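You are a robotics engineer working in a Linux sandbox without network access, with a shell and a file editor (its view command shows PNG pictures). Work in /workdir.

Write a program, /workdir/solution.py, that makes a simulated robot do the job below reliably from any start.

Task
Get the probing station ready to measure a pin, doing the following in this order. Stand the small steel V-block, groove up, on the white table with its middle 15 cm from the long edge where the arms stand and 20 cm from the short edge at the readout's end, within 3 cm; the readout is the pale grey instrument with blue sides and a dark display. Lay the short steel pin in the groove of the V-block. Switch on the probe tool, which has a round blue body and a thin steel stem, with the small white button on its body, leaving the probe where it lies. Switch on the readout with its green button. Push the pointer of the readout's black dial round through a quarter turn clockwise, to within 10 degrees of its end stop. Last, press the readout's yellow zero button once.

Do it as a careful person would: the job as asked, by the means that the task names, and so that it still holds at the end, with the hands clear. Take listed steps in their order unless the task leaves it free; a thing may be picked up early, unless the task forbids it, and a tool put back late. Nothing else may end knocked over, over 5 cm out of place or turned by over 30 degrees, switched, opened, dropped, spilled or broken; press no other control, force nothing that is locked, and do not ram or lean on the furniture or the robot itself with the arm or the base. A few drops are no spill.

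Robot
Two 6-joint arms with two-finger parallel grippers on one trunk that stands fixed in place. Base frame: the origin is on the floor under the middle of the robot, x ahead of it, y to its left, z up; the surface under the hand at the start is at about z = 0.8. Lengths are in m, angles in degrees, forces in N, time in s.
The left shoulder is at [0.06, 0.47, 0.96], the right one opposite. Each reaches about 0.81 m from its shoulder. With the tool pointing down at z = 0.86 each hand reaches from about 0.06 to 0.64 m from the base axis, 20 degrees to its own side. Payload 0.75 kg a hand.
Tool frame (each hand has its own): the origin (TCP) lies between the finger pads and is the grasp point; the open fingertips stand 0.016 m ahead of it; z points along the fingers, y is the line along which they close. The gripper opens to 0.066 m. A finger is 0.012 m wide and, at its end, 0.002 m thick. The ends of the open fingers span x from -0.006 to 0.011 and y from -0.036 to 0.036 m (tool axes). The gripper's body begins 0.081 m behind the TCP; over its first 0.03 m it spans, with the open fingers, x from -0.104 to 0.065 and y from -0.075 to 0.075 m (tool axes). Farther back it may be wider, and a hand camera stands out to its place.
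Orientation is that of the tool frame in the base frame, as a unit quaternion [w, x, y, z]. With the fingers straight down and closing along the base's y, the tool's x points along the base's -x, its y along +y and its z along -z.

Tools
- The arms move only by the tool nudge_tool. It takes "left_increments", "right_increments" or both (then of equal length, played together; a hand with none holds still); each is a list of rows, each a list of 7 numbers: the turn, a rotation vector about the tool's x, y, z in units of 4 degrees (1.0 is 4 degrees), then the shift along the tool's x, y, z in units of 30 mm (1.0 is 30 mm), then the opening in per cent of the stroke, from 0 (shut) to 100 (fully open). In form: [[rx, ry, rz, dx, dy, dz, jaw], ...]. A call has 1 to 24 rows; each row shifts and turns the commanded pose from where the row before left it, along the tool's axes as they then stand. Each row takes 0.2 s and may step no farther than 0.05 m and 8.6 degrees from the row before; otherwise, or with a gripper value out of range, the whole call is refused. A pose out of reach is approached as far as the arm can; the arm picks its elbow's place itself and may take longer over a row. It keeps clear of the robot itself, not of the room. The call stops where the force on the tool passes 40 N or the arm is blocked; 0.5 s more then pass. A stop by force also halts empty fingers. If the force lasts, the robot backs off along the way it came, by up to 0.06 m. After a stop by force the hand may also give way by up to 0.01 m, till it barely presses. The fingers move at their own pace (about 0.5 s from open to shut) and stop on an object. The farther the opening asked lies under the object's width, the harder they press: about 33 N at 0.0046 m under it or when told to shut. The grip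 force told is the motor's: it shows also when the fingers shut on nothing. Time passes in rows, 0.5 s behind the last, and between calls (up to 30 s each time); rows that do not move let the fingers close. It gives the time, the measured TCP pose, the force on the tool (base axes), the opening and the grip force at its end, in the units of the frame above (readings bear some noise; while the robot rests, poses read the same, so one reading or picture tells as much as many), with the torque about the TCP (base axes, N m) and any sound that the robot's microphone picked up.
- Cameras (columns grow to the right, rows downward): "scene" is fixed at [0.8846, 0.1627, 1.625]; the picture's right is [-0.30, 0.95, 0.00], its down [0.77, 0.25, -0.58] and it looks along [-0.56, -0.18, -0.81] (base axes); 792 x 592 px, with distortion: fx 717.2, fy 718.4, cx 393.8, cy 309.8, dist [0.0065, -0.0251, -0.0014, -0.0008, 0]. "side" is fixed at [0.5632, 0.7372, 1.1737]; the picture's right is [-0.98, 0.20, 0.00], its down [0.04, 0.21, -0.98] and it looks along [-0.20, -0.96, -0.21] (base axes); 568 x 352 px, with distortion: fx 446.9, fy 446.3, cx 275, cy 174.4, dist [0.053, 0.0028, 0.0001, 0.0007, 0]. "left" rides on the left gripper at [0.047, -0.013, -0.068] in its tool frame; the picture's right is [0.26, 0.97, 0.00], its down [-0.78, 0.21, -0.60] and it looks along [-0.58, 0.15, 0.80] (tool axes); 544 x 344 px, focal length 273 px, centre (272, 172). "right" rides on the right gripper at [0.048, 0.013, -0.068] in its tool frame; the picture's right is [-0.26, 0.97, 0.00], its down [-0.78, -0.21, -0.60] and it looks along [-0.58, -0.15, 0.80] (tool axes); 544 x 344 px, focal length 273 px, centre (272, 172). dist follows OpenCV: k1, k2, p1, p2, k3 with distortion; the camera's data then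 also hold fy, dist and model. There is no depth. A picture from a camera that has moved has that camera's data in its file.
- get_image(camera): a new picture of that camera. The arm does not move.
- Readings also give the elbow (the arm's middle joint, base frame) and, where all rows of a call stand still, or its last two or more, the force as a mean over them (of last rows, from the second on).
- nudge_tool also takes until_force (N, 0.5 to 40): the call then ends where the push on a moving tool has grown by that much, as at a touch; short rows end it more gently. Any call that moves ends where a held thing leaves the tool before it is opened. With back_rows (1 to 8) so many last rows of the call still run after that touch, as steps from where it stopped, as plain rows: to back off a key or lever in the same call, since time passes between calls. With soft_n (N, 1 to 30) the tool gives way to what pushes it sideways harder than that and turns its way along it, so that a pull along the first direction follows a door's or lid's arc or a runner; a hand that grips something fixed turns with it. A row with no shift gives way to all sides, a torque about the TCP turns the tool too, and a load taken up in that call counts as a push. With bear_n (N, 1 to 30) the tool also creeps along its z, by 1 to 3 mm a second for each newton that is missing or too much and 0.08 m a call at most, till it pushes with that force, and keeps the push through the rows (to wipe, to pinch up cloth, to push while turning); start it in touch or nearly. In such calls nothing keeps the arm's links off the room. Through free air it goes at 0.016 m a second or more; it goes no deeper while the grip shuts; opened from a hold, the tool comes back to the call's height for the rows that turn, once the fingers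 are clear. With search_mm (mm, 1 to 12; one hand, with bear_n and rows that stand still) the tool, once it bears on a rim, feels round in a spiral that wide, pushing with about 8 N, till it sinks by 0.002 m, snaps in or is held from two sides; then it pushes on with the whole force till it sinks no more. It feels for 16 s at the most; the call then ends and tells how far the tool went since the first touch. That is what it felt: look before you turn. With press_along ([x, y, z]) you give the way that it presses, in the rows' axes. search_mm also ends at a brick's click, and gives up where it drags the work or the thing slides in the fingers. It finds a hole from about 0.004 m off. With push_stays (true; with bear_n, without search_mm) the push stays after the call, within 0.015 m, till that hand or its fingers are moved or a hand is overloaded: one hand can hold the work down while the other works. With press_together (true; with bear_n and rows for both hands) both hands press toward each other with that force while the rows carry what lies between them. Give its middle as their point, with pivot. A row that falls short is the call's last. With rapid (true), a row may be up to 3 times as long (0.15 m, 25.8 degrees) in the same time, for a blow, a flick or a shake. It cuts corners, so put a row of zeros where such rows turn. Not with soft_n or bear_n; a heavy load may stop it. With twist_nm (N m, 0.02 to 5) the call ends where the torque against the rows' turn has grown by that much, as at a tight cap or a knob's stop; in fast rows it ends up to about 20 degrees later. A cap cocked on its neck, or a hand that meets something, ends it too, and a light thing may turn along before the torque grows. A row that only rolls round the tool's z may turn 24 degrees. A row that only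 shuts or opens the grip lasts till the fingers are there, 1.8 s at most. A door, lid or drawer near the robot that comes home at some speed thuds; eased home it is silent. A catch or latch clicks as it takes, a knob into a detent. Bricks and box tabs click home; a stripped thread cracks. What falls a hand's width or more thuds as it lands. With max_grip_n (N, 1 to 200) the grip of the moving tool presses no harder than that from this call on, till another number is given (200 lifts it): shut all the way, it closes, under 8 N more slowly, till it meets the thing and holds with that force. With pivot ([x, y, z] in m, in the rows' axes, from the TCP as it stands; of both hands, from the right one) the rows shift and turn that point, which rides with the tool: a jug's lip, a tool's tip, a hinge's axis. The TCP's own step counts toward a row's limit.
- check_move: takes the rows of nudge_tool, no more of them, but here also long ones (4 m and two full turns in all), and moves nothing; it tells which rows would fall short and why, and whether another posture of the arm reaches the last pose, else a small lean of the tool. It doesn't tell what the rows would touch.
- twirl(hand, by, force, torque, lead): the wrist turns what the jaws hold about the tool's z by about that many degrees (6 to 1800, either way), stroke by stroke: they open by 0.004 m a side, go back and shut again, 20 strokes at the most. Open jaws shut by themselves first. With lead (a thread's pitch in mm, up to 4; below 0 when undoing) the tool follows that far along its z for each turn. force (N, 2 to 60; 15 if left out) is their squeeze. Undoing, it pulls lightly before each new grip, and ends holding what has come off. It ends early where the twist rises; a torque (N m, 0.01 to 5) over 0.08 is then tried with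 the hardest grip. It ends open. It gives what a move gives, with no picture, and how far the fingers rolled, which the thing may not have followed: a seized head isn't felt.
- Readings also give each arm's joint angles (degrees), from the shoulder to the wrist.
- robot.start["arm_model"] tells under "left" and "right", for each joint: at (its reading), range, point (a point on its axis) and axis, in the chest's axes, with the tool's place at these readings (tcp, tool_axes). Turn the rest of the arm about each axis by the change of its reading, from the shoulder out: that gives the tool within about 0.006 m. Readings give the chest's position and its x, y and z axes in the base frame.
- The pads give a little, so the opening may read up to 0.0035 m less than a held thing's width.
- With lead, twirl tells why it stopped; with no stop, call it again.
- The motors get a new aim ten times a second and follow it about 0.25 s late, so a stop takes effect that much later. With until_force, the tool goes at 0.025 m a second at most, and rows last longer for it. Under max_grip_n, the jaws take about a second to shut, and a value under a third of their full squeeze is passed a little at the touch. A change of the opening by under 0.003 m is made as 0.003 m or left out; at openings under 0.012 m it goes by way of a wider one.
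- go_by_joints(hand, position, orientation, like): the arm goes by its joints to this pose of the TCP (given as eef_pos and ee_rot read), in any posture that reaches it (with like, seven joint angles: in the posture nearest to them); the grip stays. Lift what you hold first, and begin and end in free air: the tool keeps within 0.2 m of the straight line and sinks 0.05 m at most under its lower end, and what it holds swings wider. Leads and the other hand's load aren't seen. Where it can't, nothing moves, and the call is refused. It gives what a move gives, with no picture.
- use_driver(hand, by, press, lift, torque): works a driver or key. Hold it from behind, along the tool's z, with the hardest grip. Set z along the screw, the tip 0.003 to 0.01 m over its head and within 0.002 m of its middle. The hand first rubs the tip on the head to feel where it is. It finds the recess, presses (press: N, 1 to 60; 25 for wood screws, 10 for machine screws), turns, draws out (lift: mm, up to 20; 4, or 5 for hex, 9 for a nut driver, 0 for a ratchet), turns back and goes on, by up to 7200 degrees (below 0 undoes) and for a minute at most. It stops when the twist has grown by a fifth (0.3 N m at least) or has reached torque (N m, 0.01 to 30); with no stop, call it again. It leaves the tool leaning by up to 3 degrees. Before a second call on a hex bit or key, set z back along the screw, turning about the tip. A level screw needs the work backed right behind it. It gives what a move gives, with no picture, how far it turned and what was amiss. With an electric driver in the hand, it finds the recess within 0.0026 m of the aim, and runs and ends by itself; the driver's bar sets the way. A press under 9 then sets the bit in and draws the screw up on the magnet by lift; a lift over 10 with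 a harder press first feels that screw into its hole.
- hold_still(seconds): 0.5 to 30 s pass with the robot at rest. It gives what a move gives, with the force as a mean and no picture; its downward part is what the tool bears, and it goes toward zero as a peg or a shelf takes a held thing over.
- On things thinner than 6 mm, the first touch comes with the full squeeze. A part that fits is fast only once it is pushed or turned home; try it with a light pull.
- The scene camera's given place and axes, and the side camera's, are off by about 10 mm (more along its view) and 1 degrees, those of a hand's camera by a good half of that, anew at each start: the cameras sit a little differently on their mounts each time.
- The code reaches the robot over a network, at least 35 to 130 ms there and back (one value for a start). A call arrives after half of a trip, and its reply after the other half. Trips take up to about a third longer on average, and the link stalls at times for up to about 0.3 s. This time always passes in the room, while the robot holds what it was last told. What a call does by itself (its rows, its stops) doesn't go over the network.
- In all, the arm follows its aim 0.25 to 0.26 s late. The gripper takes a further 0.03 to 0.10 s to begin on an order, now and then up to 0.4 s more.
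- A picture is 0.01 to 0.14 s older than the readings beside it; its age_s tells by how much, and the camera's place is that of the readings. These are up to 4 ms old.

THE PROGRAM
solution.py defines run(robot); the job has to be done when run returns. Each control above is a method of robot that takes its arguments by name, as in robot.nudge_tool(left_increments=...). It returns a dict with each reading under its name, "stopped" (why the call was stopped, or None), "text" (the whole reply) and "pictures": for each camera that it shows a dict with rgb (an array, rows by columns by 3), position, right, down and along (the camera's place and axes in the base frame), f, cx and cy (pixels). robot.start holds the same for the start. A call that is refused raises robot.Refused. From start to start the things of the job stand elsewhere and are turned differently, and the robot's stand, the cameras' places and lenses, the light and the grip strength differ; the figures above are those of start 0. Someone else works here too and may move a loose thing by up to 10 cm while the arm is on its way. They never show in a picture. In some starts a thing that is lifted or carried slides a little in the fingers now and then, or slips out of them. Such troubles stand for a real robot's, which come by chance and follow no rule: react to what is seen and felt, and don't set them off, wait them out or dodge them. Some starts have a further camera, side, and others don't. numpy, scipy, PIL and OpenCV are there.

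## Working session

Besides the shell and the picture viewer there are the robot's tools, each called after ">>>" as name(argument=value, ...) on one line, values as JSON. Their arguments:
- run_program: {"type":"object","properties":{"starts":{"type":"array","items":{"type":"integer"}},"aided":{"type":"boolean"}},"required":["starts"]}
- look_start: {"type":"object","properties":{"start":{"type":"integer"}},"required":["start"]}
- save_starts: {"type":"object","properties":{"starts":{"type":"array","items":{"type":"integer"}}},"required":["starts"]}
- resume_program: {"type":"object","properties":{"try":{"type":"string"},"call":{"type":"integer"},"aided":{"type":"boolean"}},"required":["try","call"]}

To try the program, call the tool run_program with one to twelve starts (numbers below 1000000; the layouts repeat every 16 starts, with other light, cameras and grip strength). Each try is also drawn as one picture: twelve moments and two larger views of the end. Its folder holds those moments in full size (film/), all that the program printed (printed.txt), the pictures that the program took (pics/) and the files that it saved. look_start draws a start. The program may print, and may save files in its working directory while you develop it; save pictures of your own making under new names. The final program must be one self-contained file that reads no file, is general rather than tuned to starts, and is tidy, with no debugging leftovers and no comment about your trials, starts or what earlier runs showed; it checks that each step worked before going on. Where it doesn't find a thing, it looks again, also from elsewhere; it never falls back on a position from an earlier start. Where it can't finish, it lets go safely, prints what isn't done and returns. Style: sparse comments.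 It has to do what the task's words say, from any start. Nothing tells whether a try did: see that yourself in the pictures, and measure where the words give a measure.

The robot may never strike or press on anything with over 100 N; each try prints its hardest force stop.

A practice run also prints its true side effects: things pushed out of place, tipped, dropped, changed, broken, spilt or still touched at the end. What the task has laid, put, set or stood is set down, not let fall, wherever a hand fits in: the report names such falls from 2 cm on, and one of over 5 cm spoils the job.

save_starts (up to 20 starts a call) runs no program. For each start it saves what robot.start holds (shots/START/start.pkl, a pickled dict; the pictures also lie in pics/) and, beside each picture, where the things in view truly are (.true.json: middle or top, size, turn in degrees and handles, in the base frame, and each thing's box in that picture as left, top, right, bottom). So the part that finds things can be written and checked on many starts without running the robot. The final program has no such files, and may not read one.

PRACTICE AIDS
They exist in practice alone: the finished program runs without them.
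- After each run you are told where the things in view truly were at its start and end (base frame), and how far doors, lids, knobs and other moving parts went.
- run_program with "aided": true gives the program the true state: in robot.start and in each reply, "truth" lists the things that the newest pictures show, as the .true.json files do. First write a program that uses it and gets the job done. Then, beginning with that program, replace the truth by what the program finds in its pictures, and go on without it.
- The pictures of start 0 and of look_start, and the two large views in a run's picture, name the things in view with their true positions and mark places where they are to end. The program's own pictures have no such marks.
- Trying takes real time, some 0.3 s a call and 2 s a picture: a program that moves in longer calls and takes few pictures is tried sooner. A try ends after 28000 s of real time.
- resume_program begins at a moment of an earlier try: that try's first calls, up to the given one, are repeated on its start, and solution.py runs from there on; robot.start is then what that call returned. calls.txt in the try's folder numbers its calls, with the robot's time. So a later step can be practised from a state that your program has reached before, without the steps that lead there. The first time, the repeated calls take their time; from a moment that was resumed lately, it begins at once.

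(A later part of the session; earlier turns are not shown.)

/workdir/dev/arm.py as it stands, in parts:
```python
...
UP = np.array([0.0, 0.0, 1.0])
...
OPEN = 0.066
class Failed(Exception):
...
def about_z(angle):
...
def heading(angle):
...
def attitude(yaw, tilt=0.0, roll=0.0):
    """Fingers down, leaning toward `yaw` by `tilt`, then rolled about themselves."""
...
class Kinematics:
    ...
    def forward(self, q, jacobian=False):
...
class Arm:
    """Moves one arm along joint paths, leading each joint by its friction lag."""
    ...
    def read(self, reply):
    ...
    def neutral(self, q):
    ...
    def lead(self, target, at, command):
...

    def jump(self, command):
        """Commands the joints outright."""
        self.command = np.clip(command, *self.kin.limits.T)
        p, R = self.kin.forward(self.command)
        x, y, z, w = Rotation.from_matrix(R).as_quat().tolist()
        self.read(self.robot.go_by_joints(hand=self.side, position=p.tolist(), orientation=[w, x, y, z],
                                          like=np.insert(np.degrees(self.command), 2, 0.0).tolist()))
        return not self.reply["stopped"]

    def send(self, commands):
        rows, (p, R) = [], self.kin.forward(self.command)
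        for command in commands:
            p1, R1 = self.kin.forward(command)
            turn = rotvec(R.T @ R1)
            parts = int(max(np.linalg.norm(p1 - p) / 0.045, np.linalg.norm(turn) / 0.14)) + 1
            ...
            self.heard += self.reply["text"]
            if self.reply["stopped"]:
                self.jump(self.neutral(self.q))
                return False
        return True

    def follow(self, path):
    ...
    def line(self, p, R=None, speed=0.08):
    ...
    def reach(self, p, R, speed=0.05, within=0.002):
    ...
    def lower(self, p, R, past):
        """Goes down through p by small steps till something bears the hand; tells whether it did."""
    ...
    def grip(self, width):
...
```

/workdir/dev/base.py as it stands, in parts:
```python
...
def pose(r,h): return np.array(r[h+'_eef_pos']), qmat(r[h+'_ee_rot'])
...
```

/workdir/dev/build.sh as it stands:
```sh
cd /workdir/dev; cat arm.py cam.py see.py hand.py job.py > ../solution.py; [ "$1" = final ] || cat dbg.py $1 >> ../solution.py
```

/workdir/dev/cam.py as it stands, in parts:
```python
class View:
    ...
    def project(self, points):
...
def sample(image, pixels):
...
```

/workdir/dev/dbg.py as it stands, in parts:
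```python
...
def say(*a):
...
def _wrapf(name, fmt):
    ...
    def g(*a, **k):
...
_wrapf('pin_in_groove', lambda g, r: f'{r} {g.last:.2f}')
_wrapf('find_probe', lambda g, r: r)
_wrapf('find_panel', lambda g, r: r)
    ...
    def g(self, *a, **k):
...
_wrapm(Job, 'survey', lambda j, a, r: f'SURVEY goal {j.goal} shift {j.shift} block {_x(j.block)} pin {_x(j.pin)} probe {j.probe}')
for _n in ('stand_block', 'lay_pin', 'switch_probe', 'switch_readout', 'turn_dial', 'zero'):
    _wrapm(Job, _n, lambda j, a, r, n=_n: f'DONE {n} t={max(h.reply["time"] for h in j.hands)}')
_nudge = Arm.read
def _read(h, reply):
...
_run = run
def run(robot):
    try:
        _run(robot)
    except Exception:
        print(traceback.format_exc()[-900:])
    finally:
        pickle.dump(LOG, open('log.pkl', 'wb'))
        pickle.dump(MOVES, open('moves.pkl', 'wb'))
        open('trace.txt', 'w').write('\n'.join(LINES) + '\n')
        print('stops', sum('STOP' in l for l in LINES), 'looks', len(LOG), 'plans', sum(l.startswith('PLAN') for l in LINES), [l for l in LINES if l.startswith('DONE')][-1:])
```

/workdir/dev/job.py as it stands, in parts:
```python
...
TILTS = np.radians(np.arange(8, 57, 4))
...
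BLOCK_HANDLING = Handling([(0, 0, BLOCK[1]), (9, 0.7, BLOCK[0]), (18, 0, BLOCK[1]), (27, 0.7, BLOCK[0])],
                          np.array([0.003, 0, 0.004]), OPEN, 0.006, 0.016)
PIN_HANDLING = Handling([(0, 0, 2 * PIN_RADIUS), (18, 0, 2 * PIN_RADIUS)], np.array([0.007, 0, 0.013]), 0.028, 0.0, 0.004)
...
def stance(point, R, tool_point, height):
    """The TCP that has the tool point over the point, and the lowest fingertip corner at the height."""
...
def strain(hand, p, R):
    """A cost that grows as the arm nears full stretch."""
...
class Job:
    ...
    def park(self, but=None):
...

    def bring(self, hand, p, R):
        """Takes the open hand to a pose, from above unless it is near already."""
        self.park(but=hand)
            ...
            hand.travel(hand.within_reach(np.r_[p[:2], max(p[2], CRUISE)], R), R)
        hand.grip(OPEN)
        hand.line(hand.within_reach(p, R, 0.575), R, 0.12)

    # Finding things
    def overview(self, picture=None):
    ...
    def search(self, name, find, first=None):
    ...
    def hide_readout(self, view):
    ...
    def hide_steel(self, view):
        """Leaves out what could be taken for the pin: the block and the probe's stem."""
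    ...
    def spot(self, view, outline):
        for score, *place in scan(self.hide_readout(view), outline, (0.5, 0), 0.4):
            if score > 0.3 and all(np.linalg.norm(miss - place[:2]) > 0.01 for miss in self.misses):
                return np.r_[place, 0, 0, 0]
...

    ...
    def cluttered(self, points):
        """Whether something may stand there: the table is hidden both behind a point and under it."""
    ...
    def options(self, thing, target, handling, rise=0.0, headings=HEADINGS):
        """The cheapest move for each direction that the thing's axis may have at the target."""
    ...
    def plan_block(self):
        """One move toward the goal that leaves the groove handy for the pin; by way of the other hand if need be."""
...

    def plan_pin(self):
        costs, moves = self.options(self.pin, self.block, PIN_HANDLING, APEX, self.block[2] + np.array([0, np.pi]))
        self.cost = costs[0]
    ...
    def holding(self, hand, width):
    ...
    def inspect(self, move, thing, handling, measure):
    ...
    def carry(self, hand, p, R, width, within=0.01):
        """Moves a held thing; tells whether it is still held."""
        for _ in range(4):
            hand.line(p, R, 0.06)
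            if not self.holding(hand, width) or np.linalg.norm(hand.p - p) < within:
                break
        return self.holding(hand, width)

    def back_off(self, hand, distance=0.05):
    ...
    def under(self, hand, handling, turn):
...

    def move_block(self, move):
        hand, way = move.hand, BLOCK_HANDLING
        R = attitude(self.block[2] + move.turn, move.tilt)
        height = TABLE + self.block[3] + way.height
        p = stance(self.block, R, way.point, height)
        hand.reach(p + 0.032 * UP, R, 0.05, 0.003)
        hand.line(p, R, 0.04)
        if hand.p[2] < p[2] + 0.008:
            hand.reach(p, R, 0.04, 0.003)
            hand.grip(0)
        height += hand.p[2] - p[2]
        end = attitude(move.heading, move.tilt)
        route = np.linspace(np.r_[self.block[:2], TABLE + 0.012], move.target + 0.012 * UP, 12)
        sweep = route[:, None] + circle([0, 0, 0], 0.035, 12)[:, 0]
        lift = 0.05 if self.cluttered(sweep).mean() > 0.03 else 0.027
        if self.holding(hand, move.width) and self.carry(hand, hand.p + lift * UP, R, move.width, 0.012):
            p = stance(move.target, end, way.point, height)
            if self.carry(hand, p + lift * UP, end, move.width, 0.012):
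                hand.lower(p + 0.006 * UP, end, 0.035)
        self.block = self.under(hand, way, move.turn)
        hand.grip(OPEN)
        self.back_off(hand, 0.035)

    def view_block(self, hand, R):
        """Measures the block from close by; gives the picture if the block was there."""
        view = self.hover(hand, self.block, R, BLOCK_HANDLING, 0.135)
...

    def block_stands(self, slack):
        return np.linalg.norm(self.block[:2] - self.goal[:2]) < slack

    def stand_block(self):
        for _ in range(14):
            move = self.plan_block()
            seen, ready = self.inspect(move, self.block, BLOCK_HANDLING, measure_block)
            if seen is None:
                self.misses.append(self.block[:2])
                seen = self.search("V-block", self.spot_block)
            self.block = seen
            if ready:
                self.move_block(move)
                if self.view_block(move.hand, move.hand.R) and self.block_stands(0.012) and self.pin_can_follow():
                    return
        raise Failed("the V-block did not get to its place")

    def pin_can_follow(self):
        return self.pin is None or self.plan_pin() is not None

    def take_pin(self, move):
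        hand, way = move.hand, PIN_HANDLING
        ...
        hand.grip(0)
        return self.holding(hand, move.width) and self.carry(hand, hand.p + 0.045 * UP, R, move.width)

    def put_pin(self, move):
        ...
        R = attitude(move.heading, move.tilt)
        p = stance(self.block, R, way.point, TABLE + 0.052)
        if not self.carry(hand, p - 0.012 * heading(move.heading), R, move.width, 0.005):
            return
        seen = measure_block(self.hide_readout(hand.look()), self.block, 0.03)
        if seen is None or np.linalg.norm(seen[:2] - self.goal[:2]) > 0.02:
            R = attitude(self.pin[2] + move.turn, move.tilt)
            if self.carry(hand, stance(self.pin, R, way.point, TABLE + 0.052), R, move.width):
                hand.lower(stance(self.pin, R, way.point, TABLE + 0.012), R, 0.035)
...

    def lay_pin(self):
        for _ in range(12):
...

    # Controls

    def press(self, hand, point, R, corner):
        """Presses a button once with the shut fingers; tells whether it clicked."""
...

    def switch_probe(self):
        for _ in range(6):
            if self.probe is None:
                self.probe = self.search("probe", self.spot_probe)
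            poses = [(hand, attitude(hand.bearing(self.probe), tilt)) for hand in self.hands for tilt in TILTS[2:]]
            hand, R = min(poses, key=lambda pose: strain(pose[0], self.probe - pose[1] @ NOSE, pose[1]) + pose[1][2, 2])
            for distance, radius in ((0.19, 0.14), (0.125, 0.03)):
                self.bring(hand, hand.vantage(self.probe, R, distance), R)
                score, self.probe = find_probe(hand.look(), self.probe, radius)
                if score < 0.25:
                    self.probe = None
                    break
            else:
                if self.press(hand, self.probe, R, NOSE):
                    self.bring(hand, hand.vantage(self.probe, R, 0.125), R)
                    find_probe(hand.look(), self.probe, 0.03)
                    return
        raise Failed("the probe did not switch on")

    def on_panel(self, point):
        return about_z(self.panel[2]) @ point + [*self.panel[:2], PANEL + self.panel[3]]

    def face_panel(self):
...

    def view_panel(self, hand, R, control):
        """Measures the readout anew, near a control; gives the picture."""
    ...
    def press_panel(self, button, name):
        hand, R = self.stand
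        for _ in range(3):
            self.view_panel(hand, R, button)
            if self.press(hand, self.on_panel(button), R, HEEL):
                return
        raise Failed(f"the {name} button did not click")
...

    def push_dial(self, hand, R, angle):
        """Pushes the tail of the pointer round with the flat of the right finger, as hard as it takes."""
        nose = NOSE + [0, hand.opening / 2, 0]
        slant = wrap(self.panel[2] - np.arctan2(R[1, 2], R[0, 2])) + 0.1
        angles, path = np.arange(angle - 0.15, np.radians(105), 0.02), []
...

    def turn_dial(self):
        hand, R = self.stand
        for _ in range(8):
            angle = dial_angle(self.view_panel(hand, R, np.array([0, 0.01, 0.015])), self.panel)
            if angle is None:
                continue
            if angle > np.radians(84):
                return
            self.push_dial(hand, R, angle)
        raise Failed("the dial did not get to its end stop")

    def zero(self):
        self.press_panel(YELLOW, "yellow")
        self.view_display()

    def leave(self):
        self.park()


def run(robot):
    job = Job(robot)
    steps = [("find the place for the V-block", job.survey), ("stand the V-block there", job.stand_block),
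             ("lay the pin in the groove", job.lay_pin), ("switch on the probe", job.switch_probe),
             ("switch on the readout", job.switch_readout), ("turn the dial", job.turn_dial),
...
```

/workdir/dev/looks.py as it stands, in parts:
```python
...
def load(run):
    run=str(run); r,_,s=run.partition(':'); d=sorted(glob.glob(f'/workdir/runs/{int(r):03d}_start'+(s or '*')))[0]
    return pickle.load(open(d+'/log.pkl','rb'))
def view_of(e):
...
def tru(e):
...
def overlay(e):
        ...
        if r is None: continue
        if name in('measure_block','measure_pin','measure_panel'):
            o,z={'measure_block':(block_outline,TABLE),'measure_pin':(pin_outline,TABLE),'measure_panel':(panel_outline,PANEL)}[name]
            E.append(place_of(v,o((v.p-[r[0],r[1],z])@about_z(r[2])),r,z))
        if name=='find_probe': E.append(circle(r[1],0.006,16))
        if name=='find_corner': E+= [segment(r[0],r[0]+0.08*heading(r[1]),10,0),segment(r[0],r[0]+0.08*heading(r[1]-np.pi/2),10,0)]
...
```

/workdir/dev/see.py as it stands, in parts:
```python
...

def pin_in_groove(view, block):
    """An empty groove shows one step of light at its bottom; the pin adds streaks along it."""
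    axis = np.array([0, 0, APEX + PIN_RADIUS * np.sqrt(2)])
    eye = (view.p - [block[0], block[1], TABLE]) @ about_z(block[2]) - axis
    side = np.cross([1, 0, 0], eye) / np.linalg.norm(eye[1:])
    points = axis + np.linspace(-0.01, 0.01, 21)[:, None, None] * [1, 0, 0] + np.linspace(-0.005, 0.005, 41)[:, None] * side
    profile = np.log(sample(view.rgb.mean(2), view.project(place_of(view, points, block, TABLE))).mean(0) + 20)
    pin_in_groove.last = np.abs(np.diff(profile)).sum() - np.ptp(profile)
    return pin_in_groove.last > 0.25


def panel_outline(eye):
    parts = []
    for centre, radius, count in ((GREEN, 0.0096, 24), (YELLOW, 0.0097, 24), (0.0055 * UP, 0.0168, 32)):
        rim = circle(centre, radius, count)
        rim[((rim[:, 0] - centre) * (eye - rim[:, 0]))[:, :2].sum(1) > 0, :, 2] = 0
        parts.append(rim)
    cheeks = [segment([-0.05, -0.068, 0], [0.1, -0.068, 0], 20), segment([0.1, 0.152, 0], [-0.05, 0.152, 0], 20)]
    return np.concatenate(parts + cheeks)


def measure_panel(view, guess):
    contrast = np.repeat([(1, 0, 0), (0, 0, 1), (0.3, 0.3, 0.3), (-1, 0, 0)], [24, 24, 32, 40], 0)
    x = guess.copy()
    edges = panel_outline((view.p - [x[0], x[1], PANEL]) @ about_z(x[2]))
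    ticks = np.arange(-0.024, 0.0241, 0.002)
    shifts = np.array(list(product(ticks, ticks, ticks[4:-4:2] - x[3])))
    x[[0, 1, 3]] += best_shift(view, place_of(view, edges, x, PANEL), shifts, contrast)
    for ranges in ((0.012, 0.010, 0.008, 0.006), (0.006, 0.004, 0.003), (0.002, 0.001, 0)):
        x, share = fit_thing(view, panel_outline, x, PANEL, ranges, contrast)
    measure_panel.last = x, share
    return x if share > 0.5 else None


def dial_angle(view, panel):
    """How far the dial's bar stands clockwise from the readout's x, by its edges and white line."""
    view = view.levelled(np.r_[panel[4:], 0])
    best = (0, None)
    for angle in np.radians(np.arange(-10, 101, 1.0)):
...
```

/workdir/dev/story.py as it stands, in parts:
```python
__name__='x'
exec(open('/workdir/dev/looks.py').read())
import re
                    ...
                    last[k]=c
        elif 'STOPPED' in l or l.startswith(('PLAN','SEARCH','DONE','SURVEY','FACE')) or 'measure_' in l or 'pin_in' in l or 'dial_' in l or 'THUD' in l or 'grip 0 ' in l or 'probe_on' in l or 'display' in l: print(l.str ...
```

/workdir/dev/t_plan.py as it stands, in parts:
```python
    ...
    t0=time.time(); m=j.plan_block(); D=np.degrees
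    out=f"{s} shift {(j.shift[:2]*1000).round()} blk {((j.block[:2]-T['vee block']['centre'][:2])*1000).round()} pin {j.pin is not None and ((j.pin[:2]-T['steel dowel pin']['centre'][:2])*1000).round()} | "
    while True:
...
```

View /workdir/pics/a.png

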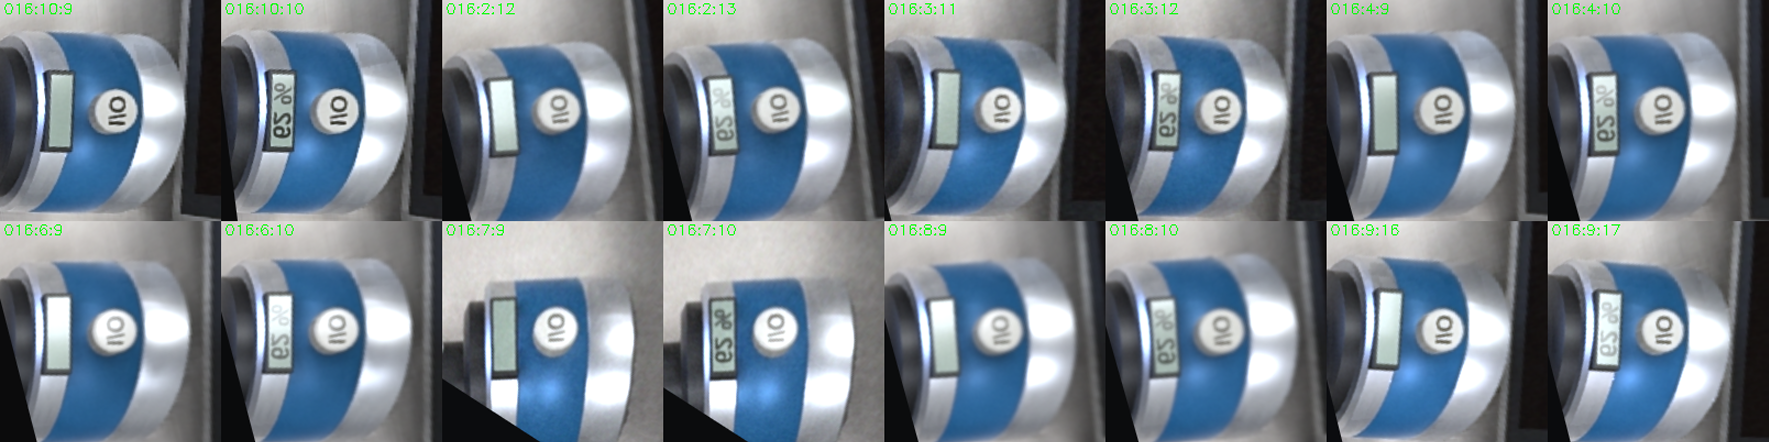

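```bash
cd /workdir; export OMP_NUM_THREADS=1; cat > /tmp/p7.py <<'EOF'
__name__='x'
exec(open('/workdir/dev/looks.py').read())
D=[]
for d in sorted(glob.glob('/workdir/runs/0[01][0-9]_start*')):
    if not os.path.exists(d+'/log.pkl'): continue
    L=pickle.load(open(d+'/log.pkl','rb')); s=d.split('/')[-1].replace('_start',':')
    if not isinstance(L,list): continue
    for i,e in enumerate(L):
        if not isinstance(e,dict): continue
        for c in e.get('calls',[]):
            t=tru(e)
            if c[0]=='measure_block' and c[2] is not None and e['opening']>0.06 and t:
                has='steel dowel pin' in t and t['steel dowel pin']['centre'][2]>0.815
                D.append((has,f'{s}:{i}',e,c[2]))
pickle.dump(D,open('/tmp/groove.pkl','wb'))
ims=[]
for has,name,e,block in sorted(D,key=lambda d:-d[0])[:48]:
    view=view_of(e)
    axis = np.array([0, 0, APEX + PIN_RADIUS * np.sqrt(2)])
    eye = (view.p - [block[0], block[1], TABLE]) @ about_z(block[2]) - axis
    side = np.cross([1, 0, 0], eye) / np.linalg.norm(eye[1:])
    points = axis + np.linspace(-0.035, 0.035, 280)[:, None, None] * [1, 0, 0]*np.sign(eye[0]) + np.linspace(-0.014, 0.014, 112)[:, None] * side
    im=sample(view.rgb, view.project(place_of(view, points, block, TABLE)))
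    pin_in_groove(view,block)
    ims.append(lab(np.ascontiguousarray((255*(im[:,:,::-1]/255)**0.8).astype(np.uint8)),f'{name[1:]} {pin_in_groove.last:.1f}'))
print(len(D),sum(d[0] for d in D))
sheet(ims,16,1.0)
EOF
python3 /tmp/p7.py
```

```text
54 11
```

View /workdir/pics/a.png

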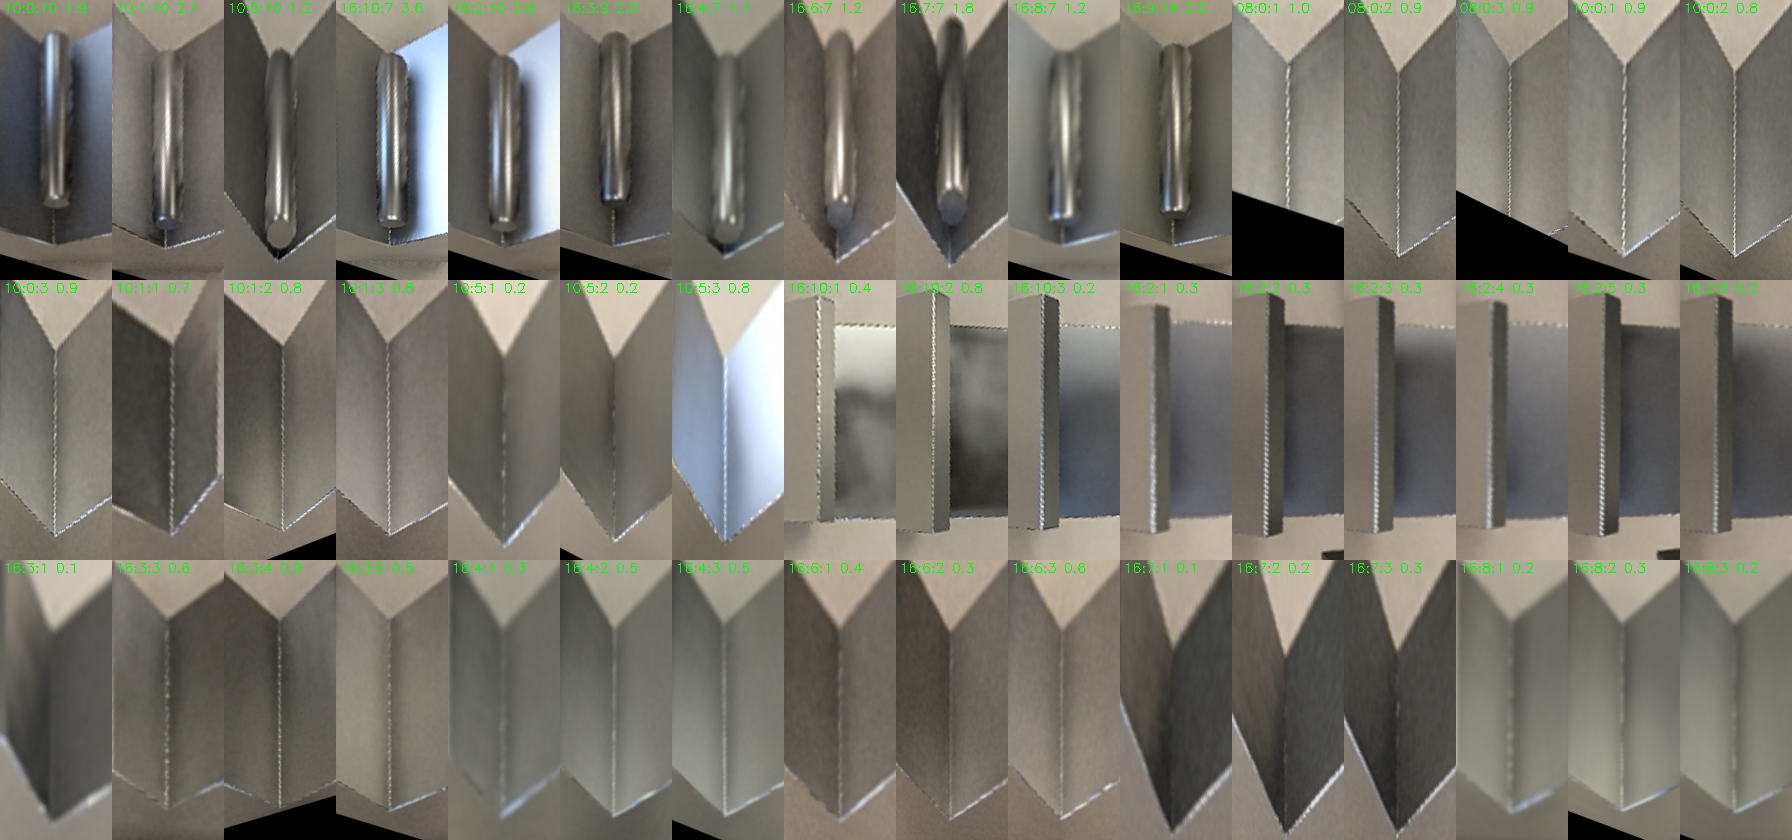

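```bash
cd /workdir; export OMP_NUM_THREADS=1; cat > /tmp/p8.py <<'EOF'
__name__='x'
exec(open('/workdir/dev/looks.py').read())
D=pickle.load(open('/tmp/groove.pkl','rb'))
R=[]
for has,name,e,block in D:
    view=view_of(e)
    axis = np.array([0, 0, APEX + PIN_RADIUS * np.sqrt(2)])
    eye = (view.p - [block[0], block[1], TABLE]) @ about_z(block[2]) - axis
    if abs(eye[1])>0.7*eye[2]: continue
    side = np.cross([1, 0, 0], eye) / np.linalg.norm(eye[1:])
    points = axis + np.linspace(-0.014, 0.014, 28)[:, None, None] * [1, 0, 0] + np.linspace(-0.006, 0.006, 25)[:, None] * side
    im=np.log(sample(view.rgb.mean(2), view.project(place_of(view, points, block, TABLE)))+20)
    pr=im.reshape(4,7,25).mean(1)
    d=np.abs(np.diff(pr)); d2=np.abs(pr[:,4:]+pr[:,:-4]-2*pr[:,2:-2])
    a=np.r_[d[:,:8].sum(1).mean(),d[:,-8:].sum(1).mean()]
    b=np.r_[d2[:,:5].mean(),d2[:,-5:].mean()]
    R.append((has,a.sum(),a.min(),b.sum(),b.min()))
R=np.array(R)
for k in range(1,5): print(np.sort(R[R[:,0]==0,k])[-6:].round(3),np.sort(R[R[:,0]==1,k])[:6].round(3))

def lcd(view,button,yaw):
    frame=np.zeros((37,83),np.float32).T
    frame[5:-5,5:-5]=-1; frame[9:-9,9:-9]=0
    frame[11:-11,11:-11]=-frame.sum()/frame[11:-11,11:-11].size
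    best=(-1,0)
    for turn in yaw+np.radians(np.arange(-40,41,2.5)):
        top=Top(view,PROBE_BUTTON,button-0.015*heading(turn),0.016,0.0003,turn)
        light=top.light[:,top.half-27:top.half+28]
        sc=cv2.matchTemplate(light,frame,cv2.TM_CCOEFF_NORMED)
        i,j=np.unravel_index(sc.argmax(),sc.shape)
        if sc.max()>best[0]:
            ins=cv2.GaussianBlur(light,(0,0),1.0)[i+14:i+69,j+14:j+23]
            t=ins.mean(1); 
            best=(sc.max(),np.abs(ins[4:]+ins[:-4]-2*ins[2:-2]).mean(),np.abs(t[8:]+t[:-8]-2*t[4:-4]).mean(),np.degrees(turn-yaw),i,j)
    return np.array(best)
for d in sorted(glob.glob('/workdir/runs/01[06]_start*')):
    L=pickle.load(open(d+'/log.pkl','rb')); s=d.split('/')[-1].replace('_start',':')
    yaw=np.radians([tru(e)['probe readout']['yaw'] for e in L if 'probe readout' in tru(e)][0]+90)
    pr=[(i,e,c[2]) for i,e in enumerate(L) for c in e.get('calls',[]) if c[0]=='find_probe' and i>5]
    print(s,*[lcd(view_of(e),r[1],yaw).round(3) for i,e,r in pr[1:]])
EOF
python3 /tmp/p8.py
```

```text
[0.351 0.354 0.412 0.413 0.782 0.916] [0.919 1.108 1.224 1.295 1.421 1.557]
[0.159 0.159 0.16  0.167 0.172 0.2  ] [0.4   0.444 0.552 0.586 0.711 0.767]
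[0.056 0.06  0.065 0.066 0.083 0.085] [0.272 0.381 0.39  0.413 0.46  0.494]
[0.023 0.024 0.028 0.029 0.029 0.033] [0.109 0.145 0.164 0.166 0.21  0.217]
010:0 [ 0.611  0.006  0.01   0.    12.    14.   ]
010:1 [ 0.655  0.005  0.01   2.5   13.    16.   ]
010:5 [ 0.628  0.002  0.004  0.    14.    16.   ]
016:10 [ 0.638  0.005  0.007  2.5   14.    14.   ] [ 0.414  0.267  0.316  2.5   14.    14.   ]
016:2 [ 0.635  0.004  0.007 -5.    13.    15.   ] [ 0.556  0.087  0.133 -2.5   14.    13.   ]
016:3 [ 0.659  0.007  0.009  2.5   12.    16.   ] [ 0.519  0.137  0.205  2.5   14.    15.   ]
016:4 [ 0.56   0.003  0.006  0.    14.    12.   ] [ 0.425  0.132  0.164  0.    14.    11.   ]
016:6 [ 0.591  0.003  0.008  0.    14.    12.   ] [ 0.514  0.082  0.114  0.    12.    13.   ]
016:7 [ 0.579  0.007  0.009 -2.5   15.    16.   ] [ 0.4    0.047  0.099  0.    18.     3.   ]
016:8 [ 0.56   0.003  0.009 -2.5   14.    14.   ] [ 0.417  0.085  0.137  0.    16.    14.   ]
016:9 [ 0.662  0.004  0.009  5.    13.    15.   ] [ 0.643  0.062  0.091  2.5   12.    14.   ]
```

```bash
cd /workdir; export OMP_NUM_THREADS=1; python3 - <<'EOF'
s=open('dev/see.py').read()
old=s[s.index('def pin_in_groove'):s.index('def panel_outline')]
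new='''def pin_in_groove(view, block):
    """The faces of an empty groove are evenly lit; the pin shows streaks on both sides of its axis."""
    axis = np.array([0, 0, APEX + PIN_RADIUS * np.sqrt(2)])
    eye = (view.p - [block[0], block[1], TABLE]) @ about_z(block[2]) - axis
    side = np.cross([1, 0, 0], eye) / np.linalg.norm(eye[1:])
    along, across = np.mgrid[-0.014:0.014:28j, -0.006:0.006:25j][..., None]
    pixels = view.project(place_of(view, axis + along * [1, 0, 0] + across * side, block, TABLE))
    light = np.log(sample(view.rgb.mean(2), pixels) + 20).reshape(4, 7, -1).mean(1)
    streaks = np.abs(light[:, 4:] + light[:, :-4] - 2 * light[:, 2:-2])
    pin_in_groove.last = min(streaks[:, :5].mean(), streaks[:, -5:].mean())
    return pin_in_groove.last > 0.055


def probe_lit(view, button, yaw):
    """Whether the small framed display beside the probe's button shows figures."""
    frame = np.zeros((83, 37), np.float32)
    frame[5:-5, 5:-5], frame[9:-9, 9:-9] = -1, 0.4
    best = (-1, None)
    for turn in yaw + np.radians(np.arange(-40, 41, 2.5)):
        top = Top(view, PROBE_BUTTON, button - 0.0135 * heading(turn), 0.0155, 0.0003, turn)
        light = cv2.GaussianBlur(top.light[:, top.half - 25:top.half + 26], (0, 0), 1.0)
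        _, score, _, (column, row) = cv2.minMaxLoc(cv2.matchTemplate(light, frame, cv2.TM_CCOEFF_NORMED))
        if score > best[0]:
            best = (score, light[row + 14:row + 69, column + 14:column + 23])
    inside = best[1]
    probe_lit.last = np.abs(inside[4:] + inside[:-4] - 2 * inside[2:-2]).mean()
    return probe_lit.last > 0.022


def display_lit(view, panel):
    """Whether the readout's front shows bright green letters."""
    front = np.mgrid[-0.06:-0.06:1j, -0.04:0.12:160j, -0.08:-0.015:65j].reshape(3, -1).T
    red, green, _ = (sample(view.rgb, view.project(place_of(view, front, panel, PANEL))) / view.white).T
    display_lit.last = np.mean((green > 0.6) & (green > 1.3 * red))
    return display_lit.last > 0.02


'''
s=s.replace(old,new)
open('dev/see.py','w').write(s)
EOF
cat > /tmp/p8.py <<'EOF'
__name__='x'
exec(open('/workdir/dev/looks.py').read())
for d in sorted(glob.glob('/workdir/runs/01[06]_start*')):
    L=pickle.load(open(d+'/log.pkl','rb')); s=d.split('/')[-1].replace('_start',':')
    yaw=np.radians([tru(e)['probe readout']['yaw'] for e in L if 'probe readout' in tru(e)][0]+90)
    pr=[(i,e,c[2]) for i,e in enumerate(L) for c in e.get('calls',[]) if c[0]=='find_probe' and i>5]
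    o=[]
    for i,e,r in pr: probe_lit(view_of(e),r[1],yaw); o.append(probe_lit.last)
    panel=None; q=[]
    for e in L:
        for c in e.get('calls',[]):
            if c[0]=='measure_panel' and c[2] is not None: panel=c[2]
        if panel is not None: display_lit(view_of(e),panel); q.append(('*' if not e.get('calls') else '')+'%.3f'%display_lit.last)
    print(s,np.round(o,3),*q)
EOF
python3 /tmp/p8.py
```

```text
010:0 [0.003 0.006] 0.000 0.000 0.210 *0.000 0.209 *0.000 0.205 *0.000 0.208 *0.000 0.204 *0.000 0.198 *0.000
010:1 [0.002 0.005] 0.000 0.000 0.306 *0.000 0.131 0.154
010:5 [0.01  0.002] 0.000 0.000 0.000 0.270 0.000 *0.000 0.027 *0.000 0.179 *0.000 0.108 0.249
016:10 [0.003 0.005 0.267] 0.000 0.000 *0.108 0.129 0.099 0.149 0.116 0.096 *0.134
016:2 [0.003 0.004 0.088] 0.000 0.000 *0.170 0.236 0.190 0.227 *0.186
016:3 [0.004 0.007 0.132]
016:4 [0.002 0.003 0.134] 0.000 0.000 *0.167 0.217 0.210 0.175 *0.178
016:6 [0.002 0.003 0.083] 0.000 0.000 *0.200 0.019 0.248 0.253 0.258 0.168 *0.206
016:7 [0.005 0.007 0.16 ] 0.000 0.000 *0.123 0.000 0.281 0.234 0.278 0.205 0.300 0.286 0.266 *0.195
016:8 [0.002 0.003 0.085] 0.000 0.000 0.000 0.000 0.000 0.000 0.000 0.000
016:9 [0.002 0.004 0.062] 0.000 0.000 *0.206 0.000 0.152 0.258 0.193 0.133 *0.179
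```

```bash
cd /workdir; export OMP_NUM_THREADS=1; cp -r dev /tmp/dev_bak1; python3 - <<'EOF'
def sub(s,a,b):
    assert s.count(a)==1,(s.count(a),a)
    return s.replace(a,b)
def between(s,a,b,new):
    i=s.index(a); j=s.index(b,i)
    return s[:i]+new+s[j:]
s=open('dev/arm.py').read()
s=between(s,'    def jump(self','    def send','''    def jump(self, command):
        """Commands the joints outright; tells whether the arm went all the way."""
        command = np.clip(command, *self.kin.limits.T)
        p, R = self.kin.forward(command)
        x, y, z, w = Rotation.from_matrix(R).as_quat().tolist()
        try:
            self.read(self.robot.go_by_joints(hand=self.side, position=p.tolist(), orientation=[w, x, y, z],
                                              like=np.insert(np.degrees(command), 2, 0.0).tolist()))
        except self.robot.Refused:
            return False
        self.command = self.q if self.reply["stopped"] else command
        return not self.reply["stopped"]

''')
s=sub(s,'''            if self.reply["stopped"]:
                self.jump(self.neutral(self.q))
''','''            if self.reply["stopped"]:
                self.command = self.q
                self.jump(self.neutral(self.q))
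''')
s=sub(s,'''        for _ in range(3):
            if self.jump(self.lead(q, self.q, self.neutral(q))[1]):
                return
''','''        for _ in range(4):
            if self.jump(self.lead(q, self.q, self.neutral(q))[1]):
                return
            self.follow(np.linspace(self.q, q, 25)[1:13])
''')
open('dev/arm.py','w').write(s)

s=open('dev/job.py').read()
s=sub(s,'''    def bring(self, hand, p, R):
        """Takes the open hand to a pose, from above unless it is near already."""''','''    def bring(self, hand, p, R, opening=OPEN):
        """Takes the empty hand to a pose, from above unless it is near already."""''')
s=sub(s,'''        hand.grip(OPEN)
        hand.line(hand.within_reach(p, R, 0.575), R, 0.12)
''','''        hand.grip(opening)
        hand.line(hand.within_reach(p, R, 0.575), R, 0.12)

    def look_at(self, hand, R, point, distance, opening=OPEN):
        self.bring(hand, hand.vantage(point, R, distance), R, opening)
        return hand.look()
''')
s=sub(s,'''            if score > 0.3 and all(np.linalg.norm(miss - place[:2]) > 0.01 for miss in self.misses):''',
'''            if score > 0.3 + 0.15 * sum(np.linalg.norm(miss - place[:2]) < 0.015 for miss in self.misses):''')
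s=between(s,'    def move_block','    def view_block','''    def move_block(self, move):
        """Carries the block; where the arm is too far out to lift it, slides it."""
        hand, way = move.hand, BLOCK_HANDLING
        R, end = attitude(self.block[2] + move.turn, move.tilt), attitude(move.heading, move.tilt)
        p = stance(self.block, R, way.point, TABLE + self.block[3] + way.height)
        hand.reach(p + 0.032 * UP, R, 0.05, 0.003)
        hand.line(p, R, 0.04)
        if hand.p[2] < p[2] + 0.008:
            hand.reach(p, R, 0.04, 0.003)
            hand.grip(0)
        if self.holding(hand, move.width):
            route = np.linspace(np.r_[self.block[:2], TABLE], move.target, 12) + 0.012 * UP
            crowded = self.cluttered(route[:, None] + circle([0, 0, 0], 0.035, 12)[:, 0]).mean() > 0.03
            lift, level = 0.05 if crowded else 0.03, hand.p[2]
            p = np.r_[stance(move.target, end, way.point, 0)[:2], level]
            hand.line(hand.p + lift * UP, R, 0.06)
            if hand.p[2] < level + 0.007:
                lift = 0.002
            if self.holding(hand, move.width) and self.carry(hand, p + lift * UP, end, move.width, 0.014):
                hand.lower(p + min(lift, 0.006) * UP, end, 0.035)
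        self.block = self.under(hand, way, move.turn)
        hand.grip(OPEN)
        self.back_off(hand, 0.035)

''')
s=between(s,'    def block_stands','    def take_pin','''    def block_stands(self, slack):
        """Whether the block is in its place, and turned so that a hand can bring the pin."""
        return np.linalg.norm(self.block[:2] - self.goal[:2]) < slack and (self.pin is None or self.plan_pin(self.pin))

    def stand_block(self):
        for _ in range(14):
            move = self.plan_block()
            seen, ready = self.inspect(move, self.block, BLOCK_HANDLING, measure_block)
            if seen is None:
                self.misses.append(self.block[:2])
                seen = self.search("V-block", self.spot_block)
            self.block = seen
            if ready and not self.block_stands(0.013):
                self.move_block(move)
                ready = self.view_block(move.hand, move.hand.R)
            if ready and self.block_stands(0.013):
                return
        raise Failed("the V-block did not get to its place")

''')
s=sub(s,'''    def plan_pin(self):
        costs, moves = self.options(self.pin, self.block,''','''    def plan_pin(self, pin):
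        costs, moves = self.options(pin, self.block,''')
s=sub(s,"hand.p + 0.045 * UP, R, move.width)","hand.p + 0.042 * UP, R, move.width)")
s=sub(s,"p = stance(self.block, R, way.point, TABLE + 0.052)","p = stance(self.block, R, way.point, TABLE + 0.049)")
s=sub(s,"stance(self.pin, R, way.point, TABLE + 0.052)","stance(self.pin, R, way.point, TABLE + 0.045)")
s=sub(s,'''        seen = measure_block(self.hide_readout(hand.look()), self.block, 0.03)
''','''        view = self.hide_readout(hand.look())
        view.hide(hand.p + (way.point + list(product((-0.026, 0.026), (-0.004, 0.004), (-0.006, 0.003)))) @ hand.R.T, 2)
        seen = measure_block(view, self.block, 0.03)
''')
s=between(s,'    def lay_pin','    # Controls','''    def pin_laid(self, move):
        view = self.view_block(move.hand, attitude(move.heading, move.tilt))
        return view and pin_in_groove(view, self.block)

    def lay_pin(self):
        for _ in range(12):
            if self.pin is None:
                self.pin = self.search("pin", self.spot_pin)
            if not self.block_stands(0.02):
                self.stand_block()
            move, was = self.plan_pin(self.pin), self.pin
            self.pin, ready = self.inspect(move, self.pin, PIN_HANDLING,
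                                           lambda view, *where: measure_pin(self.hide_steel(view), *where))
            if self.pin is None:
                self.misses.append(was[:2])
            if not ready:
                continue
            taken = self.take_pin(move)
            if taken:
                self.put_pin(move)
            self.pin = self.under(move.hand, PIN_HANDLING, move.turn)
            move.hand.grip(0.014)
            self.back_off(move.hand, 0.03)
            if np.linalg.norm(self.pin[:2] - self.block[:2]) < 0.04:
                self.pin = None
            if taken and self.pin_laid(move):
                self.pin = None
                return
        raise Failed("the pin did not get into the groove")

    def keep_block(self):
        """Checks from afar that the block has stayed in its place, and puts things right if it has not."""
        self.park()
        for score, *place in scan(self.hide_readout(self.overview()), block_outline, self.goal, 0.02):
            if score > 0.25 and np.linalg.norm(place[:2] - self.goal[:2]) < 0.018:
                return
        self.stand_block()
        move = self.plan_pin(self.block)
        if not (move and self.pin_laid(move)):
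            self.lay_pin()

''')
s=between(s,'    def switch_probe','    def on_panel','''    def switch_probe(self):
        presses = 0
        for _ in range(10):
            if self.probe is None:
                self.probe = self.search("probe", self.spot_probe)
            poses = [(hand, attitude(hand.bearing(self.probe), tilt)) for hand in self.hands for tilt in TILTS[2:]]
            hand, R = min(poses, key=lambda pose: strain(pose[0], self.probe - pose[1] @ NOSE, pose[1]) + pose[1][2, 2])
            for distance, radius in ((0.19, 0.14), (0.125, 0.03)):
                was, view = self.probe, self.look_at(hand, R, self.probe, distance)
                score, self.probe = find_probe(view, was, radius)
                if score < 0.25:
                    self.probe = None
                    break
            else:
                if presses and probe_lit(view, self.probe, self.panel[2]):
                    return
                if np.linalg.norm(self.probe - was) < 0.015:
                    self.press(hand, self.probe, R, NOSE)
                    presses += 1
        raise Failed("the probe did not switch on")

''')
s=between(s,'    def view_panel','    def push_dial','''    def view_panel(self, control):
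        """Measures the readout anew, with the shut fingers near a control; gives the picture."""
        hand, R = self.stand
        for attempt in range(6):
            if attempt in (3, 5):
                self.panel = self.search("readout", self.spot_panel)
            if attempt or not self.panel[3]:
                view = self.look_at(hand, R, self.on_panel(YELLOW), 0.2 + 0.02 * attempt, 0)
                score, *place = find_panel(view, self.panel, 0.2)
                seen = measure_panel(view, np.r_[place, 0, 0, 0]) if score > 0.5 else None
                if seen is None:
                    continue
                self.panel = seen
            view = self.look_at(hand, R, self.on_panel(0.6 * control + 0.4 * YELLOW), 0.14 + 0.004 * attempt, 0)
            seen = measure_panel(view, self.panel)
            if seen is not None:
                self.panel = seen
                return view
        raise Failed("the readout's controls were not found")

    def press_panel(self, button):
        self.view_panel(button)
        return self.press(*self.stand, self.on_panel(button), HEEL)

    def switch_readout(self):
        self.stand = self.face_panel()
        for _ in range(4):
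            self.press_panel(GREEN)
            if display_lit(self.look_at(*self.stand, self.on_panel([-0.05, 0.04, 0]), 0.2), self.panel):
                return
        raise Failed("the readout did not light up")

''')
s=sub(s,"def press(self, hand, point, R, corner):","def press(self, hand, R, point, corner):")
s=sub(s,"self.press(hand, self.probe, R, NOSE)","self.press(hand, R, self.probe, NOSE)")
s=sub(s,'''        nose = NOSE + [0, hand.opening / 2, 0]
''','''        hand.grip(OPEN)
        nose = NOSE + [0, hand.opening / 2, 0]
''')
s=between(s,'    def turn_dial','def run','''    def turn_dial(self):
        for _ in range(8):
            angle = dial_angle(self.view_panel(0.02 * UP), self.panel)
            if angle is None:
                continue
            if angle > np.radians(84):
                return
            self.push_dial(*self.stand, angle)
        raise Failed("the dial did not get to its end stop")

    def zero(self):
        if not any(self.press_panel(YELLOW) for _ in range(4)):
            raise Failed("the zero button did not click")

    def leave(self):
        for hand in self.busy:
            if hand.jaw == 0 and hand.opening > 0.003:
                hand.lower(hand.p, hand.R, 0.08)
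                hand.grip(hand.opening + 0.012)
        self.park()


''')
s=s[:s.index('def run')]+'''def run(robot):
    job = Job(robot)
    steps = [("find the V-block and its place", job.survey), ("stand the V-block there", job.stand_block),
             ("lay the pin in the groove", job.lay_pin), ("check the V-block's place", job.keep_block),
             ("switch on the probe", job.switch_probe), ("switch on the readout", job.switch_readout),
             ("turn the dial", job.turn_dial), ("press the zero button", job.zero),
             ("check the V-block's place at the end", job.keep_block)]
    try:
        while steps:
            steps[0][1]()
            steps.pop(0)
    except (Failed, robot.Refused) as reason:
        print(f"Stopped: {reason}. Not done: {', '.join(name for name, _ in steps)}.")
    try:
        job.leave()
    except (Failed, robot.Refused) as reason:
        print(f"An arm is not back in its resting place: {reason}.")
'''
open('dev/job.py','w').write(s)
s=open('dev/dbg.py').read()
s=sub(s,"_wrapf('find_probe'","_wrapf('probe_lit', lambda g, r: f'{r} {g.last:.3f}')\n_wrapf('display_lit', lambda g, r: f'{r} {g.last:.3f}')\n_wrapf('find_probe'")
s=sub(s,"'turn_dial', 'zero')","'turn_dial', 'zero', 'keep_block')")
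s=sub(s,"_nudge = Arm.read","""_scan = scan
def scan(view, outline, centre, radius, *a, **k):
    r = _scan(view, outline, centre, radius, *a, **k)
    if view.dist is not None and radius == 0.02: say('KEEP', r[:1], np.round(r[:1, 1:3] - centre[:2], 4))
    return r
_nudge = Arm.read""")
open('dev/dbg.py','w').write(s)
EOF
sed -i "s/'probe_on' in l or 'display' in l/'_lit' in l or 'KEEP' in l/" dev/story.py; sh dev/build.sh; python3 -m pyflakes solution.py 2>/dev/null | head; python3 -c "import ast;ast.parse(open('solution.py').read())"
```

```text
(no output)
```

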